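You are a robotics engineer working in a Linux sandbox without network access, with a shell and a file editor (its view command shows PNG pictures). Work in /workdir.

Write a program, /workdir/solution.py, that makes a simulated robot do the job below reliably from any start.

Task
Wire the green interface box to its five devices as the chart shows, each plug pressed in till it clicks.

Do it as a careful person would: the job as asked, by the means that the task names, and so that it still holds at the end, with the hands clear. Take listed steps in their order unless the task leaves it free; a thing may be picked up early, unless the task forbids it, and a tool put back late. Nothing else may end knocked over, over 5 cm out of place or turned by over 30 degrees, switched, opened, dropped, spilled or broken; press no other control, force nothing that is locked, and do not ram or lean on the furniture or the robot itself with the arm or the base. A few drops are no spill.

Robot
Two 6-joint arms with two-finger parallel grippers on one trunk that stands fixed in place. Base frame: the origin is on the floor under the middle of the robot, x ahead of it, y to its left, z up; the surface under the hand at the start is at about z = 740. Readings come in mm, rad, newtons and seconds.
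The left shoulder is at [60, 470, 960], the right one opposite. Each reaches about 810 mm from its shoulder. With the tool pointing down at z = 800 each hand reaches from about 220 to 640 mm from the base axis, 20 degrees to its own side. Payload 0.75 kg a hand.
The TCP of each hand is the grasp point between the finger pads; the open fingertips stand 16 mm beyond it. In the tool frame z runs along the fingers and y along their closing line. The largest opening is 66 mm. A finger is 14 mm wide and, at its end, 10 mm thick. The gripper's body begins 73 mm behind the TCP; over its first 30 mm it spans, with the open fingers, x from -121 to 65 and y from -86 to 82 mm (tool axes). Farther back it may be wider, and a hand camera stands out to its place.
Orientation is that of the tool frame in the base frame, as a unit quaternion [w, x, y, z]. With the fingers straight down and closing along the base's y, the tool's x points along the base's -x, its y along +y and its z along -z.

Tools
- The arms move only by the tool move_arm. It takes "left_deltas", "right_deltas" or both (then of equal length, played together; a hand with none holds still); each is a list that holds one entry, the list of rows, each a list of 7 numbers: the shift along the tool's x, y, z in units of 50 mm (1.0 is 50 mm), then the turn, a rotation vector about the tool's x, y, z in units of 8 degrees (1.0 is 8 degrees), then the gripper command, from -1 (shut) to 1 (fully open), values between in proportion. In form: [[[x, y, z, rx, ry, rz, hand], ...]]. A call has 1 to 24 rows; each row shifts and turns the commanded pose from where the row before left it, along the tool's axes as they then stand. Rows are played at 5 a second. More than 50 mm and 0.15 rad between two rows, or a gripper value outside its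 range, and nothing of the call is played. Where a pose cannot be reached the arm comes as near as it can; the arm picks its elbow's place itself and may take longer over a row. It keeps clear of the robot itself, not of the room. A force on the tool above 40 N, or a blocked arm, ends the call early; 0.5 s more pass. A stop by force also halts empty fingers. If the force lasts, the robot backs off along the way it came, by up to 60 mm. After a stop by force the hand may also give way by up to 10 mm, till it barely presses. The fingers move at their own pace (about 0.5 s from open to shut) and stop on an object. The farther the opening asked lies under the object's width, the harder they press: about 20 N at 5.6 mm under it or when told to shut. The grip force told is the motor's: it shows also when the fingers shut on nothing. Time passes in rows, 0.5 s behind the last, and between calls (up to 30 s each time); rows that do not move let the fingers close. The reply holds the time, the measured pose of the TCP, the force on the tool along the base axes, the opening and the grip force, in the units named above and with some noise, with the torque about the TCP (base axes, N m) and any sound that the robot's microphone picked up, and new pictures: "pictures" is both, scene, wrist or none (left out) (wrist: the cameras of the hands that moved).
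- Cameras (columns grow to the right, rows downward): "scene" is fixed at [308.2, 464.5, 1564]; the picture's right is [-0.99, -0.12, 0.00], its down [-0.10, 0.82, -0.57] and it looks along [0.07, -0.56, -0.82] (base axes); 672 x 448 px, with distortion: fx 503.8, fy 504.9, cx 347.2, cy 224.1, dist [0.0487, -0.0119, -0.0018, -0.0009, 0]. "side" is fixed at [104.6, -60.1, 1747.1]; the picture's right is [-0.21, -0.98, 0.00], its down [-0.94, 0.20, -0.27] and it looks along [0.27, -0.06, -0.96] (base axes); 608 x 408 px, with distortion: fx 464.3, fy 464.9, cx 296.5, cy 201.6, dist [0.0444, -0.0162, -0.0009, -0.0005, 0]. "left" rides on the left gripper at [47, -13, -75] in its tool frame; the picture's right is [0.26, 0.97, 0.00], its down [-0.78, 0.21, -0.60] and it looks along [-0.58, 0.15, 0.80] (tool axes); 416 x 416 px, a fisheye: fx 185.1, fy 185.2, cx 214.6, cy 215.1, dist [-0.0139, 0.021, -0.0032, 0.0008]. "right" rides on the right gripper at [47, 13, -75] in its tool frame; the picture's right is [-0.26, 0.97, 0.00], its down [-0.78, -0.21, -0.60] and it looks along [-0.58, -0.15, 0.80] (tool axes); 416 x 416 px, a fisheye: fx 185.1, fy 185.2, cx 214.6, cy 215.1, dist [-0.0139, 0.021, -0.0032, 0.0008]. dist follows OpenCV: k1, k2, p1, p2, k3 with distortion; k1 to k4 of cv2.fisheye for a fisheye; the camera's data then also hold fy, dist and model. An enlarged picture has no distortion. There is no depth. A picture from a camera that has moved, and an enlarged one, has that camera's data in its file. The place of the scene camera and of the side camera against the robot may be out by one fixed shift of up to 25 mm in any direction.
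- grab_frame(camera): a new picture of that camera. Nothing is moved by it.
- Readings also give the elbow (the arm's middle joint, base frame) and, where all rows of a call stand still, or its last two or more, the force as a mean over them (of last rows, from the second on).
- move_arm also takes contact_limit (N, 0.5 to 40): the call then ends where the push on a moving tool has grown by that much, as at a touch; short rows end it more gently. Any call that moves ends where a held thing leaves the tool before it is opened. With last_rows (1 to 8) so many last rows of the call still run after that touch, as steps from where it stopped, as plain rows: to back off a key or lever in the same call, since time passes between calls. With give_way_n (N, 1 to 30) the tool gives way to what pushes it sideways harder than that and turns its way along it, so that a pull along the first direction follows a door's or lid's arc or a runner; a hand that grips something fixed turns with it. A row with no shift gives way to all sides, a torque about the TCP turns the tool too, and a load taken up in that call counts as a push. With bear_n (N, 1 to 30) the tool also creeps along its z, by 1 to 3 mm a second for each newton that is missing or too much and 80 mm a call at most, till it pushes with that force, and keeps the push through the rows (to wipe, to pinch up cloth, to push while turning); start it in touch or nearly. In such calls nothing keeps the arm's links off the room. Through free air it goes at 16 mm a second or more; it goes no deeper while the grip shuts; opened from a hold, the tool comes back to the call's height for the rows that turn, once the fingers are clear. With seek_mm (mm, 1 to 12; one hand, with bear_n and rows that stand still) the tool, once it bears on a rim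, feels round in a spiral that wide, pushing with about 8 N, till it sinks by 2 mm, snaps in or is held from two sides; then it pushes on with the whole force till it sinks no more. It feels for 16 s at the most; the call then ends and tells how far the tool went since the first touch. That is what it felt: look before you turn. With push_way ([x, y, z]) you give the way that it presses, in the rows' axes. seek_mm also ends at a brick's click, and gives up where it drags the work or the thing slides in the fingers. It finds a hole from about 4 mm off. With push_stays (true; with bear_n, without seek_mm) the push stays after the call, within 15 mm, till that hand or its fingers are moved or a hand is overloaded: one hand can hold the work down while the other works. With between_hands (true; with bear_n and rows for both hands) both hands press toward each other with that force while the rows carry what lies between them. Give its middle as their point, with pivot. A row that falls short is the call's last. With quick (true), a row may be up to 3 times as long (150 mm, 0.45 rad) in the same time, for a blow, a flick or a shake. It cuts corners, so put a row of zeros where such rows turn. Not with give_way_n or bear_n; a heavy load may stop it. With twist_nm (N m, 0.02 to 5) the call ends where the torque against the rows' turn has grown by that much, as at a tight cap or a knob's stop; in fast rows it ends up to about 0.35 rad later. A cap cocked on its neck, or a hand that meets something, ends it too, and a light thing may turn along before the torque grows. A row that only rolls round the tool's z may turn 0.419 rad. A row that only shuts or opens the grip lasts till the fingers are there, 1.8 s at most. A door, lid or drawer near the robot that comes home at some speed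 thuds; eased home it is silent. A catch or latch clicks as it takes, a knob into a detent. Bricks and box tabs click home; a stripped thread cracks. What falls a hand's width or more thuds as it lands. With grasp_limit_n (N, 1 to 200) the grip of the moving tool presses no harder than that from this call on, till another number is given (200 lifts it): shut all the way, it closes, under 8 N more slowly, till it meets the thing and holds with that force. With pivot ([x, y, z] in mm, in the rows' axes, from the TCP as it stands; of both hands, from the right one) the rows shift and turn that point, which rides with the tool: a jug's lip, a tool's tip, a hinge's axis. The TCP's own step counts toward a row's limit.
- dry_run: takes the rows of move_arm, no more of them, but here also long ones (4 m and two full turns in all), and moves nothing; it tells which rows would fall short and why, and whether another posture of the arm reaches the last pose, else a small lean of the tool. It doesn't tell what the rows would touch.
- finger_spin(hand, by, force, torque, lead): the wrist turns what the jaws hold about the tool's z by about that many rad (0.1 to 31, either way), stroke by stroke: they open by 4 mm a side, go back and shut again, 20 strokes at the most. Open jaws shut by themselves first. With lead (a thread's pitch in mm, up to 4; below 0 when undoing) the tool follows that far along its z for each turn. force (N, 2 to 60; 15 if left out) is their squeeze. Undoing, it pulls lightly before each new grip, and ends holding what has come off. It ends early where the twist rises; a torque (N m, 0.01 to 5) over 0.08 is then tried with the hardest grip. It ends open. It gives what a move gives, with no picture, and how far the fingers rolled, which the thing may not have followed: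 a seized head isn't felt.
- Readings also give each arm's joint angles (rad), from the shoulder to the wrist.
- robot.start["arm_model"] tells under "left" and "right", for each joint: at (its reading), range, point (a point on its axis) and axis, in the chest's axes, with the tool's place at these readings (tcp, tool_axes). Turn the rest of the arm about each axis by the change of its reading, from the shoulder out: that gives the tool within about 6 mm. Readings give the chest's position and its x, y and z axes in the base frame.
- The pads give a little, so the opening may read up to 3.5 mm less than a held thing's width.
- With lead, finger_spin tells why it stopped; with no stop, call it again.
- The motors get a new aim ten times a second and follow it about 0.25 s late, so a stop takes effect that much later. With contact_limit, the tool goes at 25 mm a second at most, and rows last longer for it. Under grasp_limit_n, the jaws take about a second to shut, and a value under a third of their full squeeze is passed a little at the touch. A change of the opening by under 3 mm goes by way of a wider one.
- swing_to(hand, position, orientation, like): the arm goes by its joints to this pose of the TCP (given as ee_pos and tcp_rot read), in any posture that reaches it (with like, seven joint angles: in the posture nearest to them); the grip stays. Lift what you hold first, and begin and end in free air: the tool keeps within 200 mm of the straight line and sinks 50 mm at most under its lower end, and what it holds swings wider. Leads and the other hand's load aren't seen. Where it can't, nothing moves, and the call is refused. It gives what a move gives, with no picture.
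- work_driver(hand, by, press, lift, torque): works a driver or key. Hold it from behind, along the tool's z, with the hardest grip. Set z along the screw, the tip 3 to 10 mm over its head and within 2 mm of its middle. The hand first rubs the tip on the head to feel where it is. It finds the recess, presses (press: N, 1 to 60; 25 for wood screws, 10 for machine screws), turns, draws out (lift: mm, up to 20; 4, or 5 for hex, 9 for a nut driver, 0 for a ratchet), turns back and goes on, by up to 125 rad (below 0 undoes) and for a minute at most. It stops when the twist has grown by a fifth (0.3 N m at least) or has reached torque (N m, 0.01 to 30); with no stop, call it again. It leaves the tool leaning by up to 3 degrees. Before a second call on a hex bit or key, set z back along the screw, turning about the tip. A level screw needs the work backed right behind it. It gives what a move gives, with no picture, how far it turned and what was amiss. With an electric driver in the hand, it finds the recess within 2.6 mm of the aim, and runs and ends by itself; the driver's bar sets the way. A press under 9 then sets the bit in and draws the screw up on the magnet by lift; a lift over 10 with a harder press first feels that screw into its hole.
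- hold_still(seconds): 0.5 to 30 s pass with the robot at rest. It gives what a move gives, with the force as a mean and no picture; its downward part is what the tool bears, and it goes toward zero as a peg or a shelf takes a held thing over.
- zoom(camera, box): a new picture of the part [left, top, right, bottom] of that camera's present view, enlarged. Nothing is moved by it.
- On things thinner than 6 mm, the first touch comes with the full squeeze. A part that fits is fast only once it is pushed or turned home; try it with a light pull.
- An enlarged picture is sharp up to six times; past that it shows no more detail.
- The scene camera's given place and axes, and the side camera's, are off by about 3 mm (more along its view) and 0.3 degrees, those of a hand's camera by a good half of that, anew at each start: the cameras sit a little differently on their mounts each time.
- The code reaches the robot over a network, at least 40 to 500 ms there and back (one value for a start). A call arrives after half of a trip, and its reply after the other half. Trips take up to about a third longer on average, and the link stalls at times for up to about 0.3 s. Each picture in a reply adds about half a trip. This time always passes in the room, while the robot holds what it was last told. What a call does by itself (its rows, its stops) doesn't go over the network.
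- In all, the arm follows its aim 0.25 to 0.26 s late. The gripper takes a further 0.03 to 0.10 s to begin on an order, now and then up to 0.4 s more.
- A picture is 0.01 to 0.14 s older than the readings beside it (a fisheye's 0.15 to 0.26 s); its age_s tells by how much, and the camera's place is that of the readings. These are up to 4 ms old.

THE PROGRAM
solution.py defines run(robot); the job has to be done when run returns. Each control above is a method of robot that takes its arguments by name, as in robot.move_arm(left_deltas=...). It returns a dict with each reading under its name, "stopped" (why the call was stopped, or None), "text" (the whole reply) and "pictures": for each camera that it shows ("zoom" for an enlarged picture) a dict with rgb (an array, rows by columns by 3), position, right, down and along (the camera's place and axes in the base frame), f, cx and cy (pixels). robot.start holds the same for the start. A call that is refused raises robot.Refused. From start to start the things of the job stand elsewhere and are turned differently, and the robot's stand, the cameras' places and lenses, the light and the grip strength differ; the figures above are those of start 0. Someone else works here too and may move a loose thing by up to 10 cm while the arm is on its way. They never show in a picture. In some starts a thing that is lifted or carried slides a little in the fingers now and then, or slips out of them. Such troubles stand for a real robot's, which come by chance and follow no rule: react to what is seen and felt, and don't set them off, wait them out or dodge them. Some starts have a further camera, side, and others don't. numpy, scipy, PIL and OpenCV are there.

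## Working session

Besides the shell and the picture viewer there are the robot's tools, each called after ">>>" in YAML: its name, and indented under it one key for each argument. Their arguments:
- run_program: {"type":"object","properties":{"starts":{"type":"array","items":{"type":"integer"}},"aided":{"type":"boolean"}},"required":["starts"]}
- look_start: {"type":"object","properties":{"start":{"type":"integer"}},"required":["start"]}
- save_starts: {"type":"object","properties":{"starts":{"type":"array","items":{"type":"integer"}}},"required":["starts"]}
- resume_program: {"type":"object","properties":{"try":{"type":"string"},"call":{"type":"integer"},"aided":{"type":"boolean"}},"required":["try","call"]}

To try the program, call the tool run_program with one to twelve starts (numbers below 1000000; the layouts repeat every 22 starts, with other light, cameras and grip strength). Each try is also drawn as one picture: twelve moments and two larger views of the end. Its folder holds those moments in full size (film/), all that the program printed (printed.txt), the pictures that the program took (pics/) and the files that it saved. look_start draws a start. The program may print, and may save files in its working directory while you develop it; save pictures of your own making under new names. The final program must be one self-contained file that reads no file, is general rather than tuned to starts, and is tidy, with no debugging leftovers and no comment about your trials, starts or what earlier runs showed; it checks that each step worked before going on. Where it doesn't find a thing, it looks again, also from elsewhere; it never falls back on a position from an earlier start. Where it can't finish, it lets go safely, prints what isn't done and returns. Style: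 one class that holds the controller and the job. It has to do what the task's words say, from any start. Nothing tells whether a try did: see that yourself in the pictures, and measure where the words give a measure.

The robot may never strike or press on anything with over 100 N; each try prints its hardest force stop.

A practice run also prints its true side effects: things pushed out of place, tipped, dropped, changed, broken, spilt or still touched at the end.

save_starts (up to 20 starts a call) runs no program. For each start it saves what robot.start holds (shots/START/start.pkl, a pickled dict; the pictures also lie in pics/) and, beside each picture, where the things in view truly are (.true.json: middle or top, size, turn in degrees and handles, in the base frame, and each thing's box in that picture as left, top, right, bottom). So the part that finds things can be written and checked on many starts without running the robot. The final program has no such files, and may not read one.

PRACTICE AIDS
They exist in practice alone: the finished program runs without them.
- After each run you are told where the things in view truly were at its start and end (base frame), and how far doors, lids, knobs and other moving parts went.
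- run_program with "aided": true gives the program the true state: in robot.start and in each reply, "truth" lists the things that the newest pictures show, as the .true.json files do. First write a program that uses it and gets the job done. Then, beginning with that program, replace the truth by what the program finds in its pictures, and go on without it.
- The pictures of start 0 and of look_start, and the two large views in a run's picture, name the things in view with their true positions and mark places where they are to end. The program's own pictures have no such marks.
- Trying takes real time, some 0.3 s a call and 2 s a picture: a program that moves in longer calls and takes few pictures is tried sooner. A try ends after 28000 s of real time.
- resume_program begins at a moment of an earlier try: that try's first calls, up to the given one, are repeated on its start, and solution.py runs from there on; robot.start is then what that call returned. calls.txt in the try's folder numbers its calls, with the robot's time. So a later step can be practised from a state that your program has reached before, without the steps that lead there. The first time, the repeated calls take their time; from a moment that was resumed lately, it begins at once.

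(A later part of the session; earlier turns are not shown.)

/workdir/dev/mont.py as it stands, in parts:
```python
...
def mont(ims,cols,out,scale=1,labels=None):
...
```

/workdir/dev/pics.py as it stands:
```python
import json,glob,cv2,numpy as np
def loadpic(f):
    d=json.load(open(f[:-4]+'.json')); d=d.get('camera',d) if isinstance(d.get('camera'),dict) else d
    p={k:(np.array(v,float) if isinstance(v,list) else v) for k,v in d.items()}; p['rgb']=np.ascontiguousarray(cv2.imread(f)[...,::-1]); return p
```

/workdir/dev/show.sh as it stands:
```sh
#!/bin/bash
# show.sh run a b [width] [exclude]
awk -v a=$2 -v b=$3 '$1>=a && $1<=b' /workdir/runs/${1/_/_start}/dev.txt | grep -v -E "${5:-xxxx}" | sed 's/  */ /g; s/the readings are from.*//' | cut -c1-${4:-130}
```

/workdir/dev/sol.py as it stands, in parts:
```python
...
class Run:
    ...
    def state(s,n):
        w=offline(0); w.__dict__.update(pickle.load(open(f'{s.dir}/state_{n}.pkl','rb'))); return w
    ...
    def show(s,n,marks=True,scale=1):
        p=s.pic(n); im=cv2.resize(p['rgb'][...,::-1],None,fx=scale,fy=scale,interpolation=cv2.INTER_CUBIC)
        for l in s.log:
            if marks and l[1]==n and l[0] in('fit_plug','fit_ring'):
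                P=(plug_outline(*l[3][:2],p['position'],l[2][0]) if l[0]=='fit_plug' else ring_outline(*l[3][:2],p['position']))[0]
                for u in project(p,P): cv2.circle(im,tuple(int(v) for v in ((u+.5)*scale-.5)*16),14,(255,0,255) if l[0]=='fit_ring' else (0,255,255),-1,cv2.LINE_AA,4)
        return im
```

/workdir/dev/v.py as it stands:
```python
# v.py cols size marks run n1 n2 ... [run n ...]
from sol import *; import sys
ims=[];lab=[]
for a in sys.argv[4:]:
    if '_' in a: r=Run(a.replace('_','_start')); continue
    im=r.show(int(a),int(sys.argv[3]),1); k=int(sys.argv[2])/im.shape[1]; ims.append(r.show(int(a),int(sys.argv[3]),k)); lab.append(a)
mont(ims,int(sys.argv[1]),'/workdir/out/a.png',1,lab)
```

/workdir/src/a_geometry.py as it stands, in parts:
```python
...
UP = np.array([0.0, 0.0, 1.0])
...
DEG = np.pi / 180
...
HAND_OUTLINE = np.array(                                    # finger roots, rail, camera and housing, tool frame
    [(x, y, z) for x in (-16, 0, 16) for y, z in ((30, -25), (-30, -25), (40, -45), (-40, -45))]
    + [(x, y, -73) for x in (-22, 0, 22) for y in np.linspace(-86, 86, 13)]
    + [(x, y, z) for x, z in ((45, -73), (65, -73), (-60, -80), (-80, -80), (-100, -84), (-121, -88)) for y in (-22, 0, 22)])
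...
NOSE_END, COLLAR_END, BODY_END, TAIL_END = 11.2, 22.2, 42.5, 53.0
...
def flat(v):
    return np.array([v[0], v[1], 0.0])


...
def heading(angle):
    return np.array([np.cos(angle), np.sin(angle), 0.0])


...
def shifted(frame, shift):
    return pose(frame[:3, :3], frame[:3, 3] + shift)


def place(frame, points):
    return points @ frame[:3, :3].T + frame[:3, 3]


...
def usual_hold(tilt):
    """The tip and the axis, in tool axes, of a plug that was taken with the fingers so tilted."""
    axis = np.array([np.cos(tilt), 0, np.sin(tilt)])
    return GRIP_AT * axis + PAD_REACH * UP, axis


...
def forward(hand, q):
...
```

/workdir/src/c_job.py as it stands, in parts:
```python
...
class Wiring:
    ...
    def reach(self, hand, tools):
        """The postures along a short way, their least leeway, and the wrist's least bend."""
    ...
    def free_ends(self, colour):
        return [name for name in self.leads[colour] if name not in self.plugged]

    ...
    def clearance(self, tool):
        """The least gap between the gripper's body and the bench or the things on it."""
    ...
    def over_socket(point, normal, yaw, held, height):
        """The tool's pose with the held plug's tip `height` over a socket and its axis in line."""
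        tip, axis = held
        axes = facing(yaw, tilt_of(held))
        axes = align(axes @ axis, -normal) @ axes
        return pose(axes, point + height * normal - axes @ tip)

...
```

```bash
cd /workdir/dev; ./show.sh 025_71 372 415 170 "miss|fit_"; ./show.sh 025_76 520 545 200 "miss|move"
```

```text
372 move r p [348.5 -52.3 760.3] F [-8, -14, 14] w 24.3
373 move r p [348.6 -51.8 760.8] F [2, 0, -1] w 23.3
373 SANK 5.5
374 move r p [348.7 -52.1 760.7] F [1, 0, 0] w 13.4
375 move r p [347.2 -53.8 797.4] F [6, 4, -7] w 13.4
376 PICKED [29.1 -1.6 31.8] 30.0 w 13.4
377 move r p [ 315.5 -106.2 845.4] F [-6, -9, 1] w 13.0
378 move r p [ 333.5 -134.8 862. ] F [-5, -10, 1] w 13.0
379 move r p [ 377.7 -138.3 907.9] F [4, 12, -4] w 13.0
380 move r p [ 405.3 -159.3 917.2] F [-2, -1, 3] w 13.0
381 move r p [ 458.7 -169.7 881.7] F [-6, -6, 4] w 13.0
381 INSERT right -8 port 4
382 find_socket_again #93 [0.4 4.8]
384 move r p [ 488.5 -166. 867.7] F [-6, -6, 4] w 13.0
385 GAUGE across [-0.8 0.6] h 26.0 tilt [ 0.1 -3.3] held [29.8 -2.4 32.5] 27.2
386 move r p [ 487.1 -166.9 854. ] F [2, 2, 3] w 13.0
387 GAUGE across [ 0.2 -0.6] h 13.5 tilt [ 0.1 -0. ] held [29.8 -2.4 32.4] 26.9
388 move r p [ 487.5 -166. 847.7] F [-4, -6, 4] w 13.0
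389 GAUGE across [-0.1 0.2] h 7.1 tilt [ 0.4 -0.5] held [29.9 -2.5 32.3] 26.8
390 move r p [ 487.7 -165.5 844.9] F [-5, -6, 4] w 13.0
391 GAUGE across [0.2 0.9] h 4.0 tilt [ 0.4 -0.5] held [29.9 -2.5 32. ] 27.2
392 move r p [ 487.4 -166.1 839.7] F [0, 0, 4] w 13.5
393 move r p [ 487.2 -166.2 838. ] F [-1, 1, 5] w 13.5
394 move r p [ 486.8 -166.4 836.8] F [1, 0, 6] w 13.4
395 move r p [ 486.9 -166.4 835.8] F [2, 5, 8] w 13.4
396 GAUGE across [ 1.5 -0.3] h -4.8 tilt [0.7 1.5] held [29.4 -2.3 32.5] 28.5
397 move r p [ 486.7 -166.6 835.2] F [0, 1, 9] w 13.4
398 move r p [ 487. -166.6 834.2] F [2, 2, 10] w 13.4
399 GAUGE across [ 2.4 -0.4] h -6.5 tilt [0.7 2.4] held [29.3 -2.1 32.6] 29.0
400 move r p [ 487. -166.7 833.9] F [0, 3, 12] w 13.4
401 move r p [ 486.9 -166.7 833.4] F [0, 2, 13] w 13.4
402 move r p [ 486.2 -166.8 830.6] F [3, 5, 14] w 13.5 heard: snap
403 GAUGE across [ 1.2 -0.5] h -9.6 tilt [0.7 2.8] held [28.7 -1.8 33.5] 30.2
403 PRESSED True
404 move r p [ 486.2 -166.7 830.3] F [1, 2, -2] w 13.5
405 move r p [ 486.4 -166.8 830.8] F [1, 2, -1] w 27.5
406 move r p [ 460.3 -165.6 843.8] F [5, 6, -8] w 27.5
407 move r p [ 416.2 -176.9 882.3] F [0, -3, 1] w 27.5 heard: pop stopped in row 6 (right hand): the force on the tool passed its limit at 40 N (
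407 NOTE pop
407 SETBACK the arm was stopped in row 6 (right hand): the force on the tool passed its limit at 40 N (
408 move r p [ 417.6 -174.6 886.7] F [1, -2, -5] w 26.8
409 move r p [ 417.6 -174.5 887.1] F [1, 1, -4] w 25.2
410 move r p [ 391.6 -167. 909.3] F [2, 4, -4] w 25.2
411 move r p [ 320.8 -151.9 978.6] F [2, 1, -5] w 27.1
412 swin r p [ 322.3 -437.2 993. ] F [7, 3, 2] w 27.1
413 CONNECT t=660
414 swin l p [318.6 162.9 957.5] F [-4, 6, -1] w 27.6
520 fit_plug #149 q0.79 at [555.8 20.6 789.8] d[ 0.3 0.1 -0.2] turn 1.0 pitch -87
520 fit_ring #149 q0.75 at [554.4 20.6 797.2] d[-0.1 0.1 0.3] n[-0. -0.4]
520 GAUGE across [-0. 0.3] h -6.5 tilt [-0.2 -2.6] held [29.9 0.7 29. ] 25.6
522 fit_plug #150 q0.81 at [555.3 20.4 785.6] d[0.2 0.2 0.1] turn 0.6 pitch -88
522 fit_ring #150 q0.67 at [554. 20.4 796.9] d[-0.5 -0.2 -0.3] n[-0. -0.2]
522 GAUGE across [0.3 0.4] h -9.9 tilt [-0.6 -2.3] held [29.8 0.9 29.1] 26.2
522 PRESSED True
527 swin r p [ 321.8 -440.3 993.1] F [7, 2, 2] w 26.8
528 SEATED port 2 bias [array([1.5, 0.1, 0. ])]
528 CONNECT t=694
529 swin l p [366. 269.6 957.9] F [-6, 5, -2] w 27.3
531 find_plugs #151 red87(409,297,158) red15(495,273,-8)
532 swin l p [323.1 440.2 992.6] F [8, -2, 2] w 27.3
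534 swin r p [ 365.5 -259.5 958.7] F [-5, -6, -2] w 26.8
536 find_plugs #152 red84(411,-121,-105)
536 LEAD red
536 PICK right red [ 411.1 -121.4] -105 cost 1.7 [ 1. 1. 0.6 -0.3 1.7 -0.6]
537 swin r p [400. -51.4 848.7] F [-11, -17, 0] w 26.8
539 find_plugs #153 red92(412,-124,-105)
540 fit_plug #154 q0.90 at [ 410.1 -122.2 745.3] d[-1.5 1.9 -2.1] turn 3.1 pitch -2
541 STYLE t21l8s17
542 fit_plug #155 q0.90 at [ 409.7 -122.3 745.2] d[-0.5 -0.1 -0.1] turn 0.1 pitch -2
544 fit_plug #156 q0.89 at [ 409.6 -122.3 745. ] d[-0.1 -0. -0.1] turn 0.3 pitch -2
```

View /workdir/runs/025_start71/film.png

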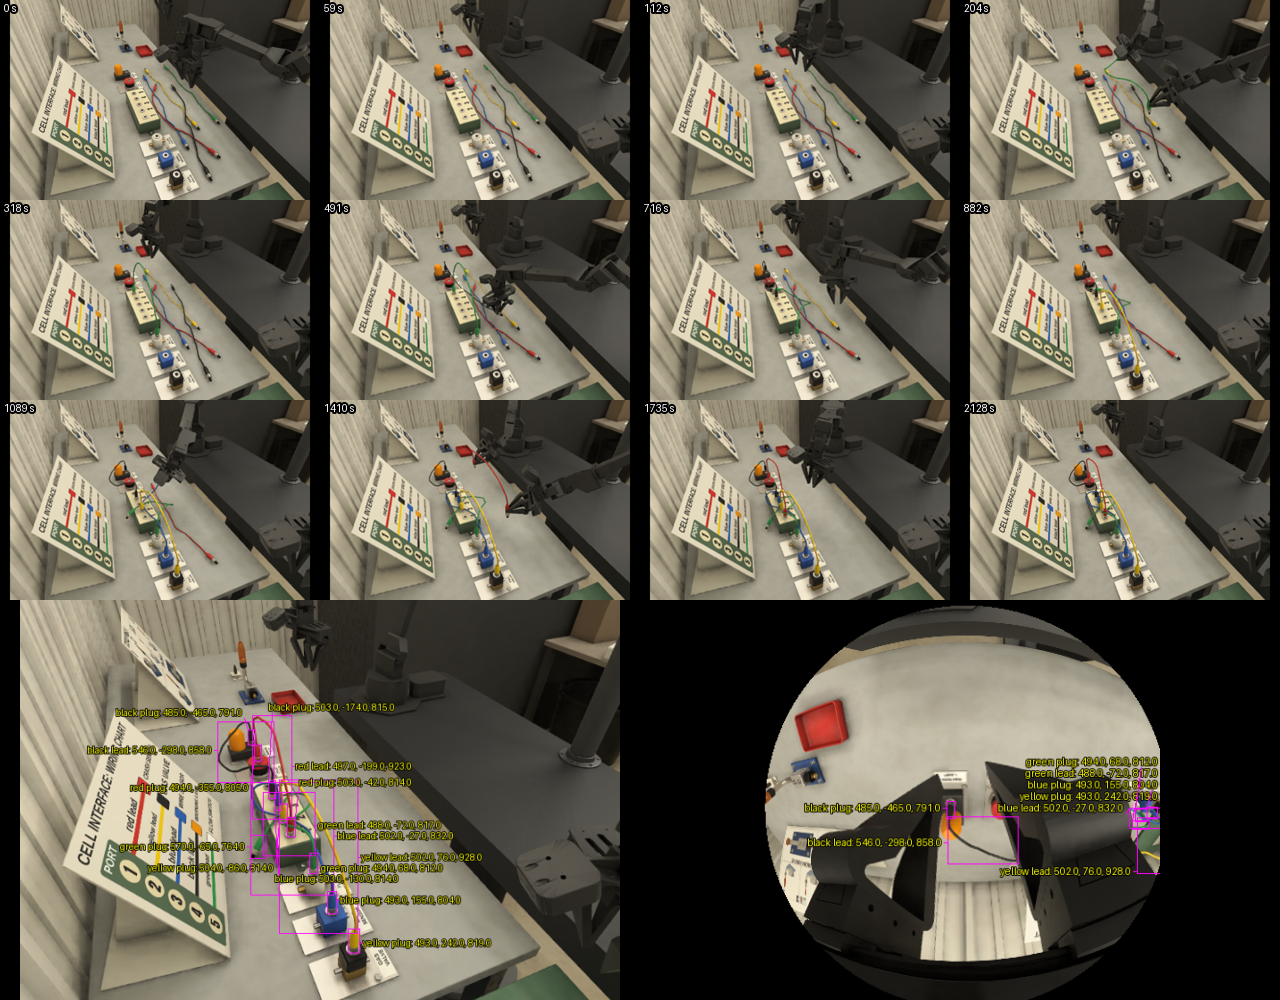

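```bash
cd /workdir/dev; ./show.sh 025_71 340 424 170 "miss|move|GAUGE" | grep -E "#" | cut -c1-40 | tr '\n' ';'; python3 v.py 3 520 0 025_71 86 93 96 100 101 102
```

```text
360 find_plugs #88 bla91(335,-15,112) bl;361 fit_plug #89 q0.68 at [336.1 -16.9 7;365 fit_plug #90 q0.74 at [335.3 -15.9 7;367 fit_plug #91 q0.74 at [335.1 -15. 74;376 fit_plug #92 q0.75 at [336.4 -16.9 7;382 find_socket_again #93 [0.4 4.8];383 fit_ring #94 q0.62 at [ 502.3 -170.7;385 fit_plug #95 q0.68 at [ 501.1 -170.7;385 fit_ring #95 q0.70 at [ 502.4 -171.1;387 fit_plug #96 q0.65 at [ 502.2 -171.3;387 fit_ring #96 q0.65 at [ 502.3 -170.6;389 fit_plug #97 q0.66 at [ 502.6 -170.1;389 fit_ring #97 q0.63 at [ 502.5 -170.6;391 fit_plug #98 q0.66 at [ 502.4 -169.9;391 fit_ring #98 q0.62 at [ 502. -170.7 ;396 fit_plug #99 q0.66 at [ 502.3 -170.8;396 fit_ring #99 q0.61 at [ 500.7 -170.3;399 fit_plug #100 q0.62 at [ 502.4 -170.;399 fit_ring #100 q0.60 at [ 500. -170.4;403 fit_plug #101 q0.65 at [ 502.8 -171.;403 fit_ring #101 q0.64 at [ 501.1 -170.;416 find_plugs #102 red89(310,217,112) y;421 find_plugs #103 red90(362,-330,-112);
```

View /workdir/out/a.png

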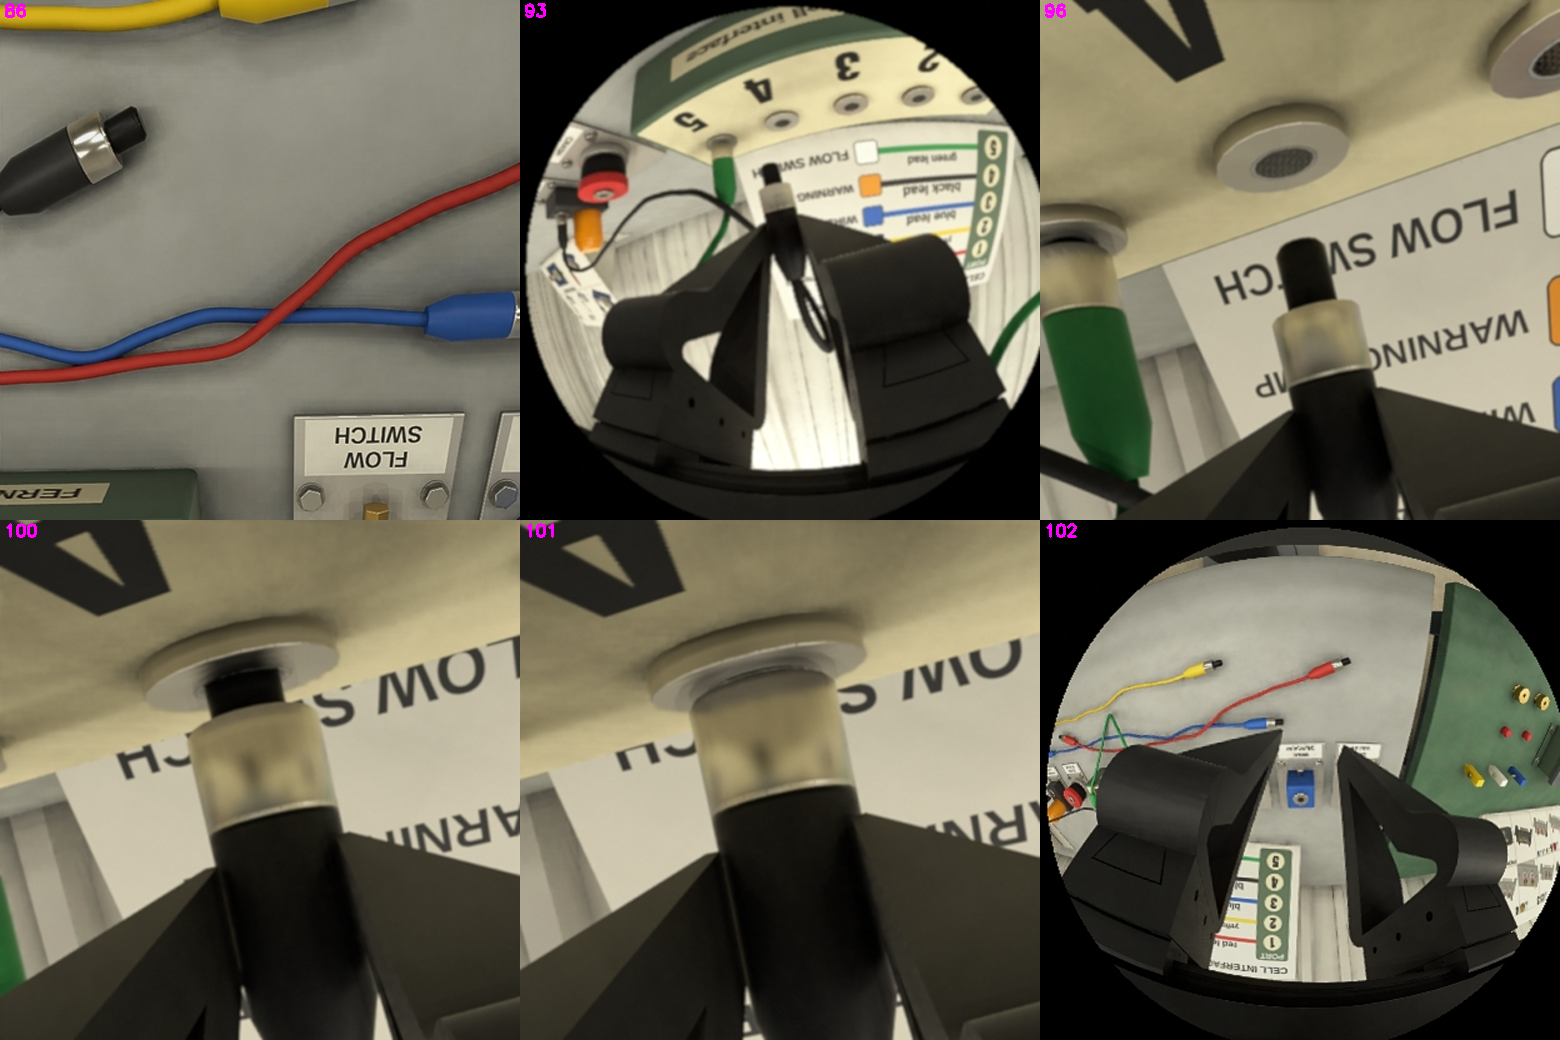

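```bash
cd /workdir/dev; ./show.sh 025_71 323 372 130 "miss|GAUGE|fit_" ; python3 - <<'EOF'
from sol import *
r=Run('025_start71')
ims=[r.show(n,0,1.25) for n in (82,83,88)]
for f in sorted(glob.glob(r.dir+'/film/0[4-6]*')):
    im=cv2.imread(f); print(f,im.shape); h,w=im.shape[:2]; ims.append(cv2.resize(im[int(.1*h):int(.85*h),int(.2*w):int(.2*w)+int(.75*h)],(520,520),interpolation=cv2.INTER_CUBIC))
mont(ims,3,'/workdir/out/a.png',1,list('abcdef'))
EOF
```

```text
323 CONNECT t=511
324 swin l p [318.1 162.6 957.5] F [-4, 6, -1] w 27.6
326 find_plugs #80 red88(310,217,112) yel91(306,60,98) blu77(392,134,90) blu22(455,189,142) blu21(454,127,-150) blu18(529,160,128)
327 swin l p [322.8 438.2 992.5] F [8, -2, 1] w 27.6
329 swin r p [ 320.2 -361.8 964.3] F [2, 0, 3] w 27.2
331 find_plugs #81 red88(362,-331,-112) red32(581,-369,7) red28(537,-307,68) red18(392,-246,75) yel87(367,-515,-83) yel16(372,-426
332 swin r p [ 399.7 -263.5 960.1] F [-6, -5, -2] w 27.2
335 swin r p [ 322.8 -437.3 993.2] F [7, 2, 0] w 27.2
337 swin l p [400. 24.5 956.4] F [-10, 15, -4] w 27.6
340 swin l p [322.3 438.7 992.1] F [7, -2, 2] w 27.6
342 swin r p [415.9 -41.8 956.9] F [-10, -14, -3] w 27.2
345 swin r p [ 402.8 -258.2 956.3] F [8, 6, 1] w 27.2
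348 swin r p [ 322.6 -437.5 993.1] F [7, 2, 1] w 27.2
350 swin l p [400.1 24. 955.8] F [-10, 15, -4] w 27.6
353 swin l p [322.2 438.7 992.6] F [7, -2, 1] w 27.6
355 swin r p [409.8 -41.8 956.4] F [-10, -14, -3] w 27.2
357 HIDDEN blu13
357 LEAD black
357 PICK right black [339.6 -21.3] 112 cost 0.5 [0.7 0.5 1.6 0.4 1. 1.7]
358 swin r p [362.9 -91.2 842.6] F [10, 11, -6] w 27.4
360 find_plugs #88 bla91(335,-15,112) bla18(317,-75,90) bla16(356,-63,135)
362 swin r p [349.8 -97.1 840.1] F [20, 21, -9] w 27.6
364 move r p [351.3 -84.1 805.1] F [-2, -4, 3] w 23.3
364 STYLE t27l-8s0
366 move r p [347.5 -62.8 770.9] F [-3, -5, 4] w 23.3
368 move r p [347.2 -56.5 765.4] F [-4, -6, 4] w 23.3
369 move r p [347. -54.8 763.2] F [-5, -7, 4] w 23.3
370 move r p [348.2 -53. 760.9] F [-4, -6, 6] w 23.3
371 move r p [348.3 -52.6 760.5] F [-4, -9, 9] w 24.0
372 move r p [348.5 -52.3 760.3] F [-8, -14, 14] w 24.3
/workdir/runs/025_start71/film/04_318s.png (400, 640, 3)
/workdir/runs/025_start71/film/05_491s.png (400, 640, 3)
/workdir/runs/025_start71/film/06_716s.png (400, 640, 3)
```

View /workdir/out/a.png

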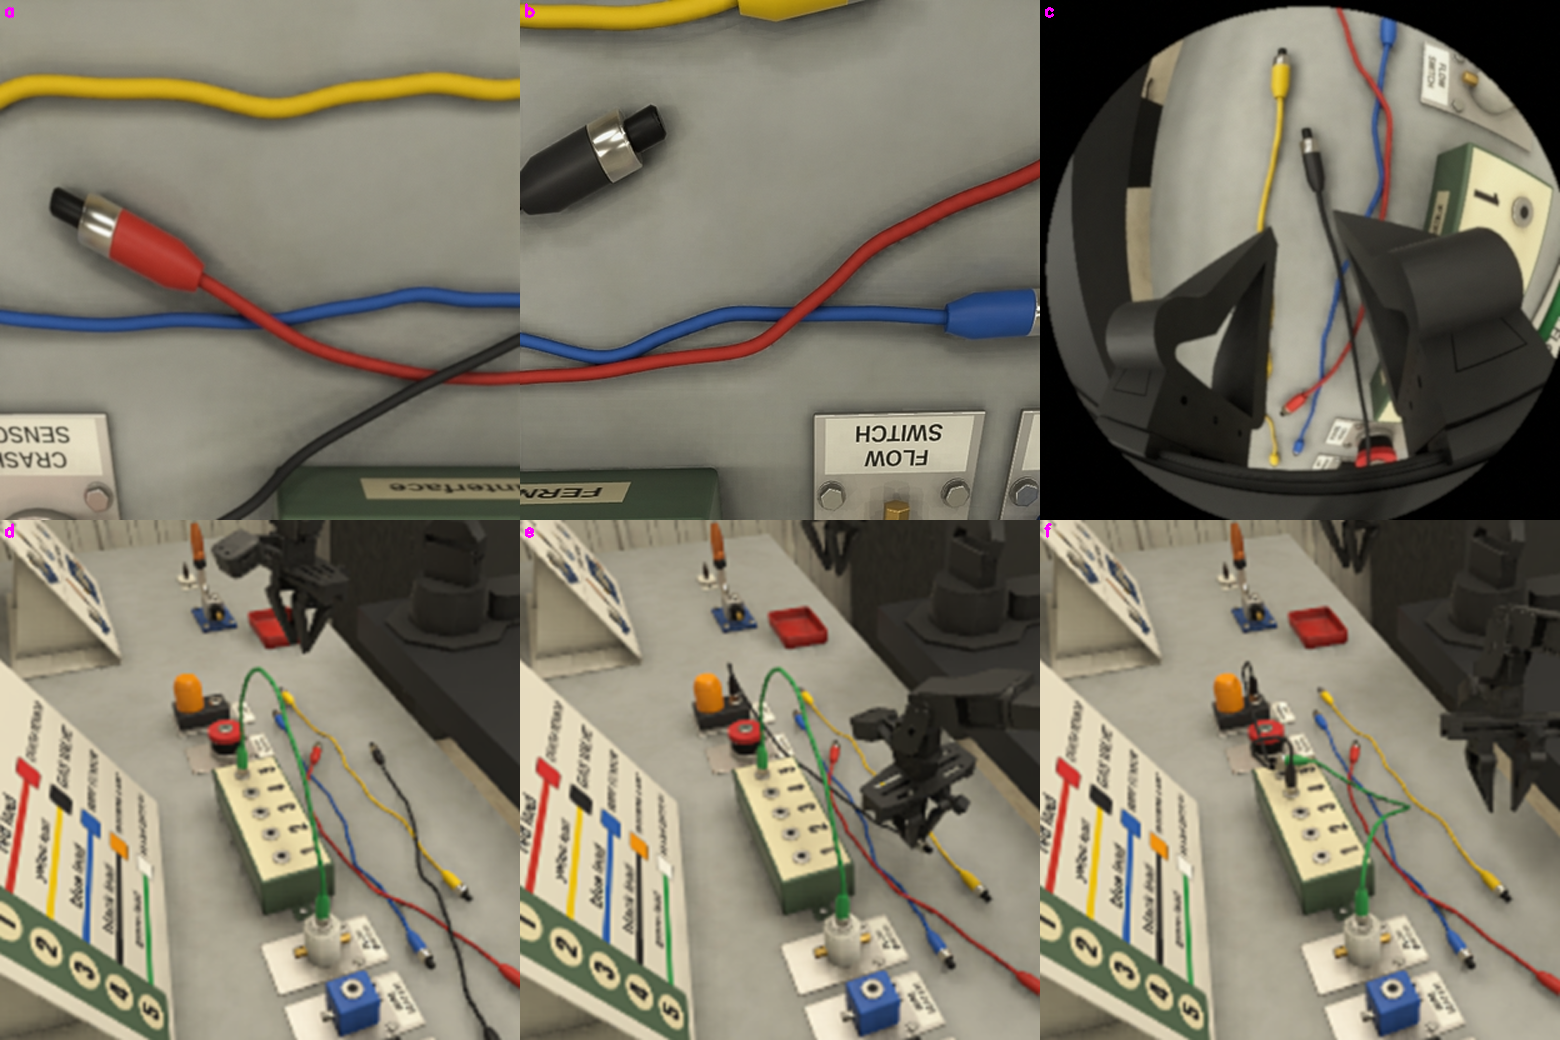

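```bash
cd /workdir/dev; cat > arch.py <<'EOF'
from sol import *
import sys,re
def arch(a,b):
    t=np.linspace(0,np.pi,40); span=norm(flat(b-a)); R=span/2; H=max(143+(286-span)*0.35,100)
    base=a+np.outer((1-np.cos(t))/2,b-a)+np.array([0,0,45.])
    return base+np.outer(np.sin(t)*H,UP)
def analyse(name,lim=25):
    r=Run(name); sts=sorted(int(re.findall(r'state_(\d+)',f)[0]) for f in glob.glob(r.dir+'/state_*.pkl'))
    kind={int(l.split()[0]):l.split()[1] for l in open(r.dir+'/dev.txt') if l.split()[1:2] in(['swin'],['move'])}
    last={}; out=[]; w=None; cur=None
    for l in r.log:
        if l[0]!='move': continue
        n,h,rd=l[1:4]; s=[x for x in sts if x<n]
        if not s: continue
        if s[-1]!=cur: cur=s[-1]; w=r.state(cur)
        q=np.delete(rd[h+'_joint angles'],2)+w.zero[h]
        A=[(c,arch(*(w.sockets[x] for x in w.leads[c]))) for c in w.leads if not w.free_ends(c)]
        if h in last and A and abs(q-last[h]).max()>0.25:
            best=(999,)
            for t in np.linspace(0,1,21):
                P=place(forward(h,last[h]+(q-last[h])*t),HAND_OUTLINE[12:])
                for c,a in A:
                    D=norm(P[:,None]-a,axis=2); best=min(best,(D.min(),c[:3],round(t,2),HAND_OUTLINE[12+D.min(1).argmin()].astype(int).tolist()))
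            if best[0]<lim: out.append(f'{n}{kind.get(n,"?")[0]}{h[0]}:{best[0]:.0f}{best[1]}@{best[2]}x{best[3][0]}')
        last[h]=q
    print(name[-7:],' '.join(out))
if __name__=='__main__':
    for d in sorted(sum((glob.glob(f'/workdir/runs/{a}*') for a in sys.argv[1:]),[])): analyse(d.split('/')[-1])
EOF
python3 arch.py 021 025; python3 - <<'EOF'
from sol import *
r=Run('025_start78'); w=r.state(423)
for held in (usual_hold(27*DEG),(np.array([29,0,29.]),usual_hold(29*DEG)[1])):
    for yaw in np.arange(-56,-15,8)*DEG:
        tool=w.over_socket(w.sockets['port 4'],UP,yaw,held,-NOSE_END)
        st,room,bend=w.reach('left',(tool, shifted(tool, 45 * UP), shifted(tool, -70 * tool[:3, 2]),shifted(tool, 62 * UP - 28 * heading(yaw))))
        print(round(yaw/DEG),'room %.2f bend %.2f gap %.1f'%(room,bend,w.clearance(tool)),st[0]/DEG)
print(w.sockets['port 4'],w.plugged,w.zero['left']/DEG)
EOF
```

```text
start44 682sr:3red@0.7x-60 688mr:2red@0.1x0 728sr:4red@0.65x22 734mr:6red@0.0x-22 862sr:3gre@0.7x-60 868mr:7red@0.0x-22 908sr:3red@0.6x-22 914mr:21red@0.0x-22 998sr:4red@0.8x45 1004mr:5red@0.05x-60
start49 452sl:7yel@0.7x-121 607sr:4gre@0.45x-121 630sl:10yel@0.7x-121 772ml:18gre@0.0x22
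start51 
start52 
start53 546sl:20blu@0.8x-22
start58 
start62 
start65 388ml:3gre@0.4x-121
start66 575sr:25red@0.65x-121
start67 
start68 158sl:12yel@0.8x-22 579sr:23red@0.65x-121
start69 633sr:25red@0.65x-121
start70 507ml:20gre@0.0x-121
start71 358sr:6gre@0.4x-100 587sl:3yel@0.75x-121 606sr:21bla@0.75x-22 688sr:19gre@0.3x-121 720mr:24gre@1.0x-121 721mr:12gre@0.15x-121 860sl:16yel@0.65x-121
start72 
start75 342sl:16blu@0.7x-121
start76 
start77 
start78 220sl:24yel@0.8x-22 320sr:13red@0.8x-121 341sl:6yel@0.8x0
start79 
-56 room 0.17 bend 0.20 gap -2.7 [ 44.9  60.5  57.2  91.6   9.8 -96.6]
-48 room -1.19 bend 0.04 gap -7.3 [  47.6   59.9   58.5  166.3    1.4 -166.4]
-40 room 0.17 bend 0.18 gap -2.4 [ 50.3  60.4  57.4 -92.5   9.2  97.3]
-32 room 0.14 bend 0.35 gap 0.2 [ 52.9  62.1  53.9 -82.1  18.7  91.5]
-24 room 0.08 bend 0.52 gap 5.0 [ 55.3  65.2  47.5 -74.7  28.6  88.1]
-16 room -0.01 bend 0.71 gap 10.3 [ 57.3  70.5  36.4 -67.8  39.4  84. ]
-56 room 0.18 bend 0.20 gap -2.7 [ 45.   59.8  56.9  74.3  10.  -79.4]
-48 room 0.19 bend -0.10 gap -7.0 [ 47.6  59.2  58.1  11.2   1.7 -11.3]
-40 room 0.18 bend 0.19 gap -3.0 [ 50.3  59.8  57.  -74.    9.4  78.9]
-32 room 0.15 bend 0.36 gap 0.5 [ 52.8  61.4  53.5 -73.1  19.   82.7]
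-24 room 0.09 bend 0.53 gap 5.6 [ 55.2  64.6  47.1 -68.9  29.   82.6]
-16 room 0.00 bend 0.72 gap 11.1 [ 57.2  70.   36.  -63.7  40.   80.1]
[558.4 -78.2 799. ] {'gas valve': 'yellow', 'port 2': 'yellow', 'crash sensor': 'red', 'port 1': 'red', 'port 3': 'blue', 'wire sensor': 'blue'} [ 0.2 -0.1 -0.1 -0.5 -1.4  0.6]
```

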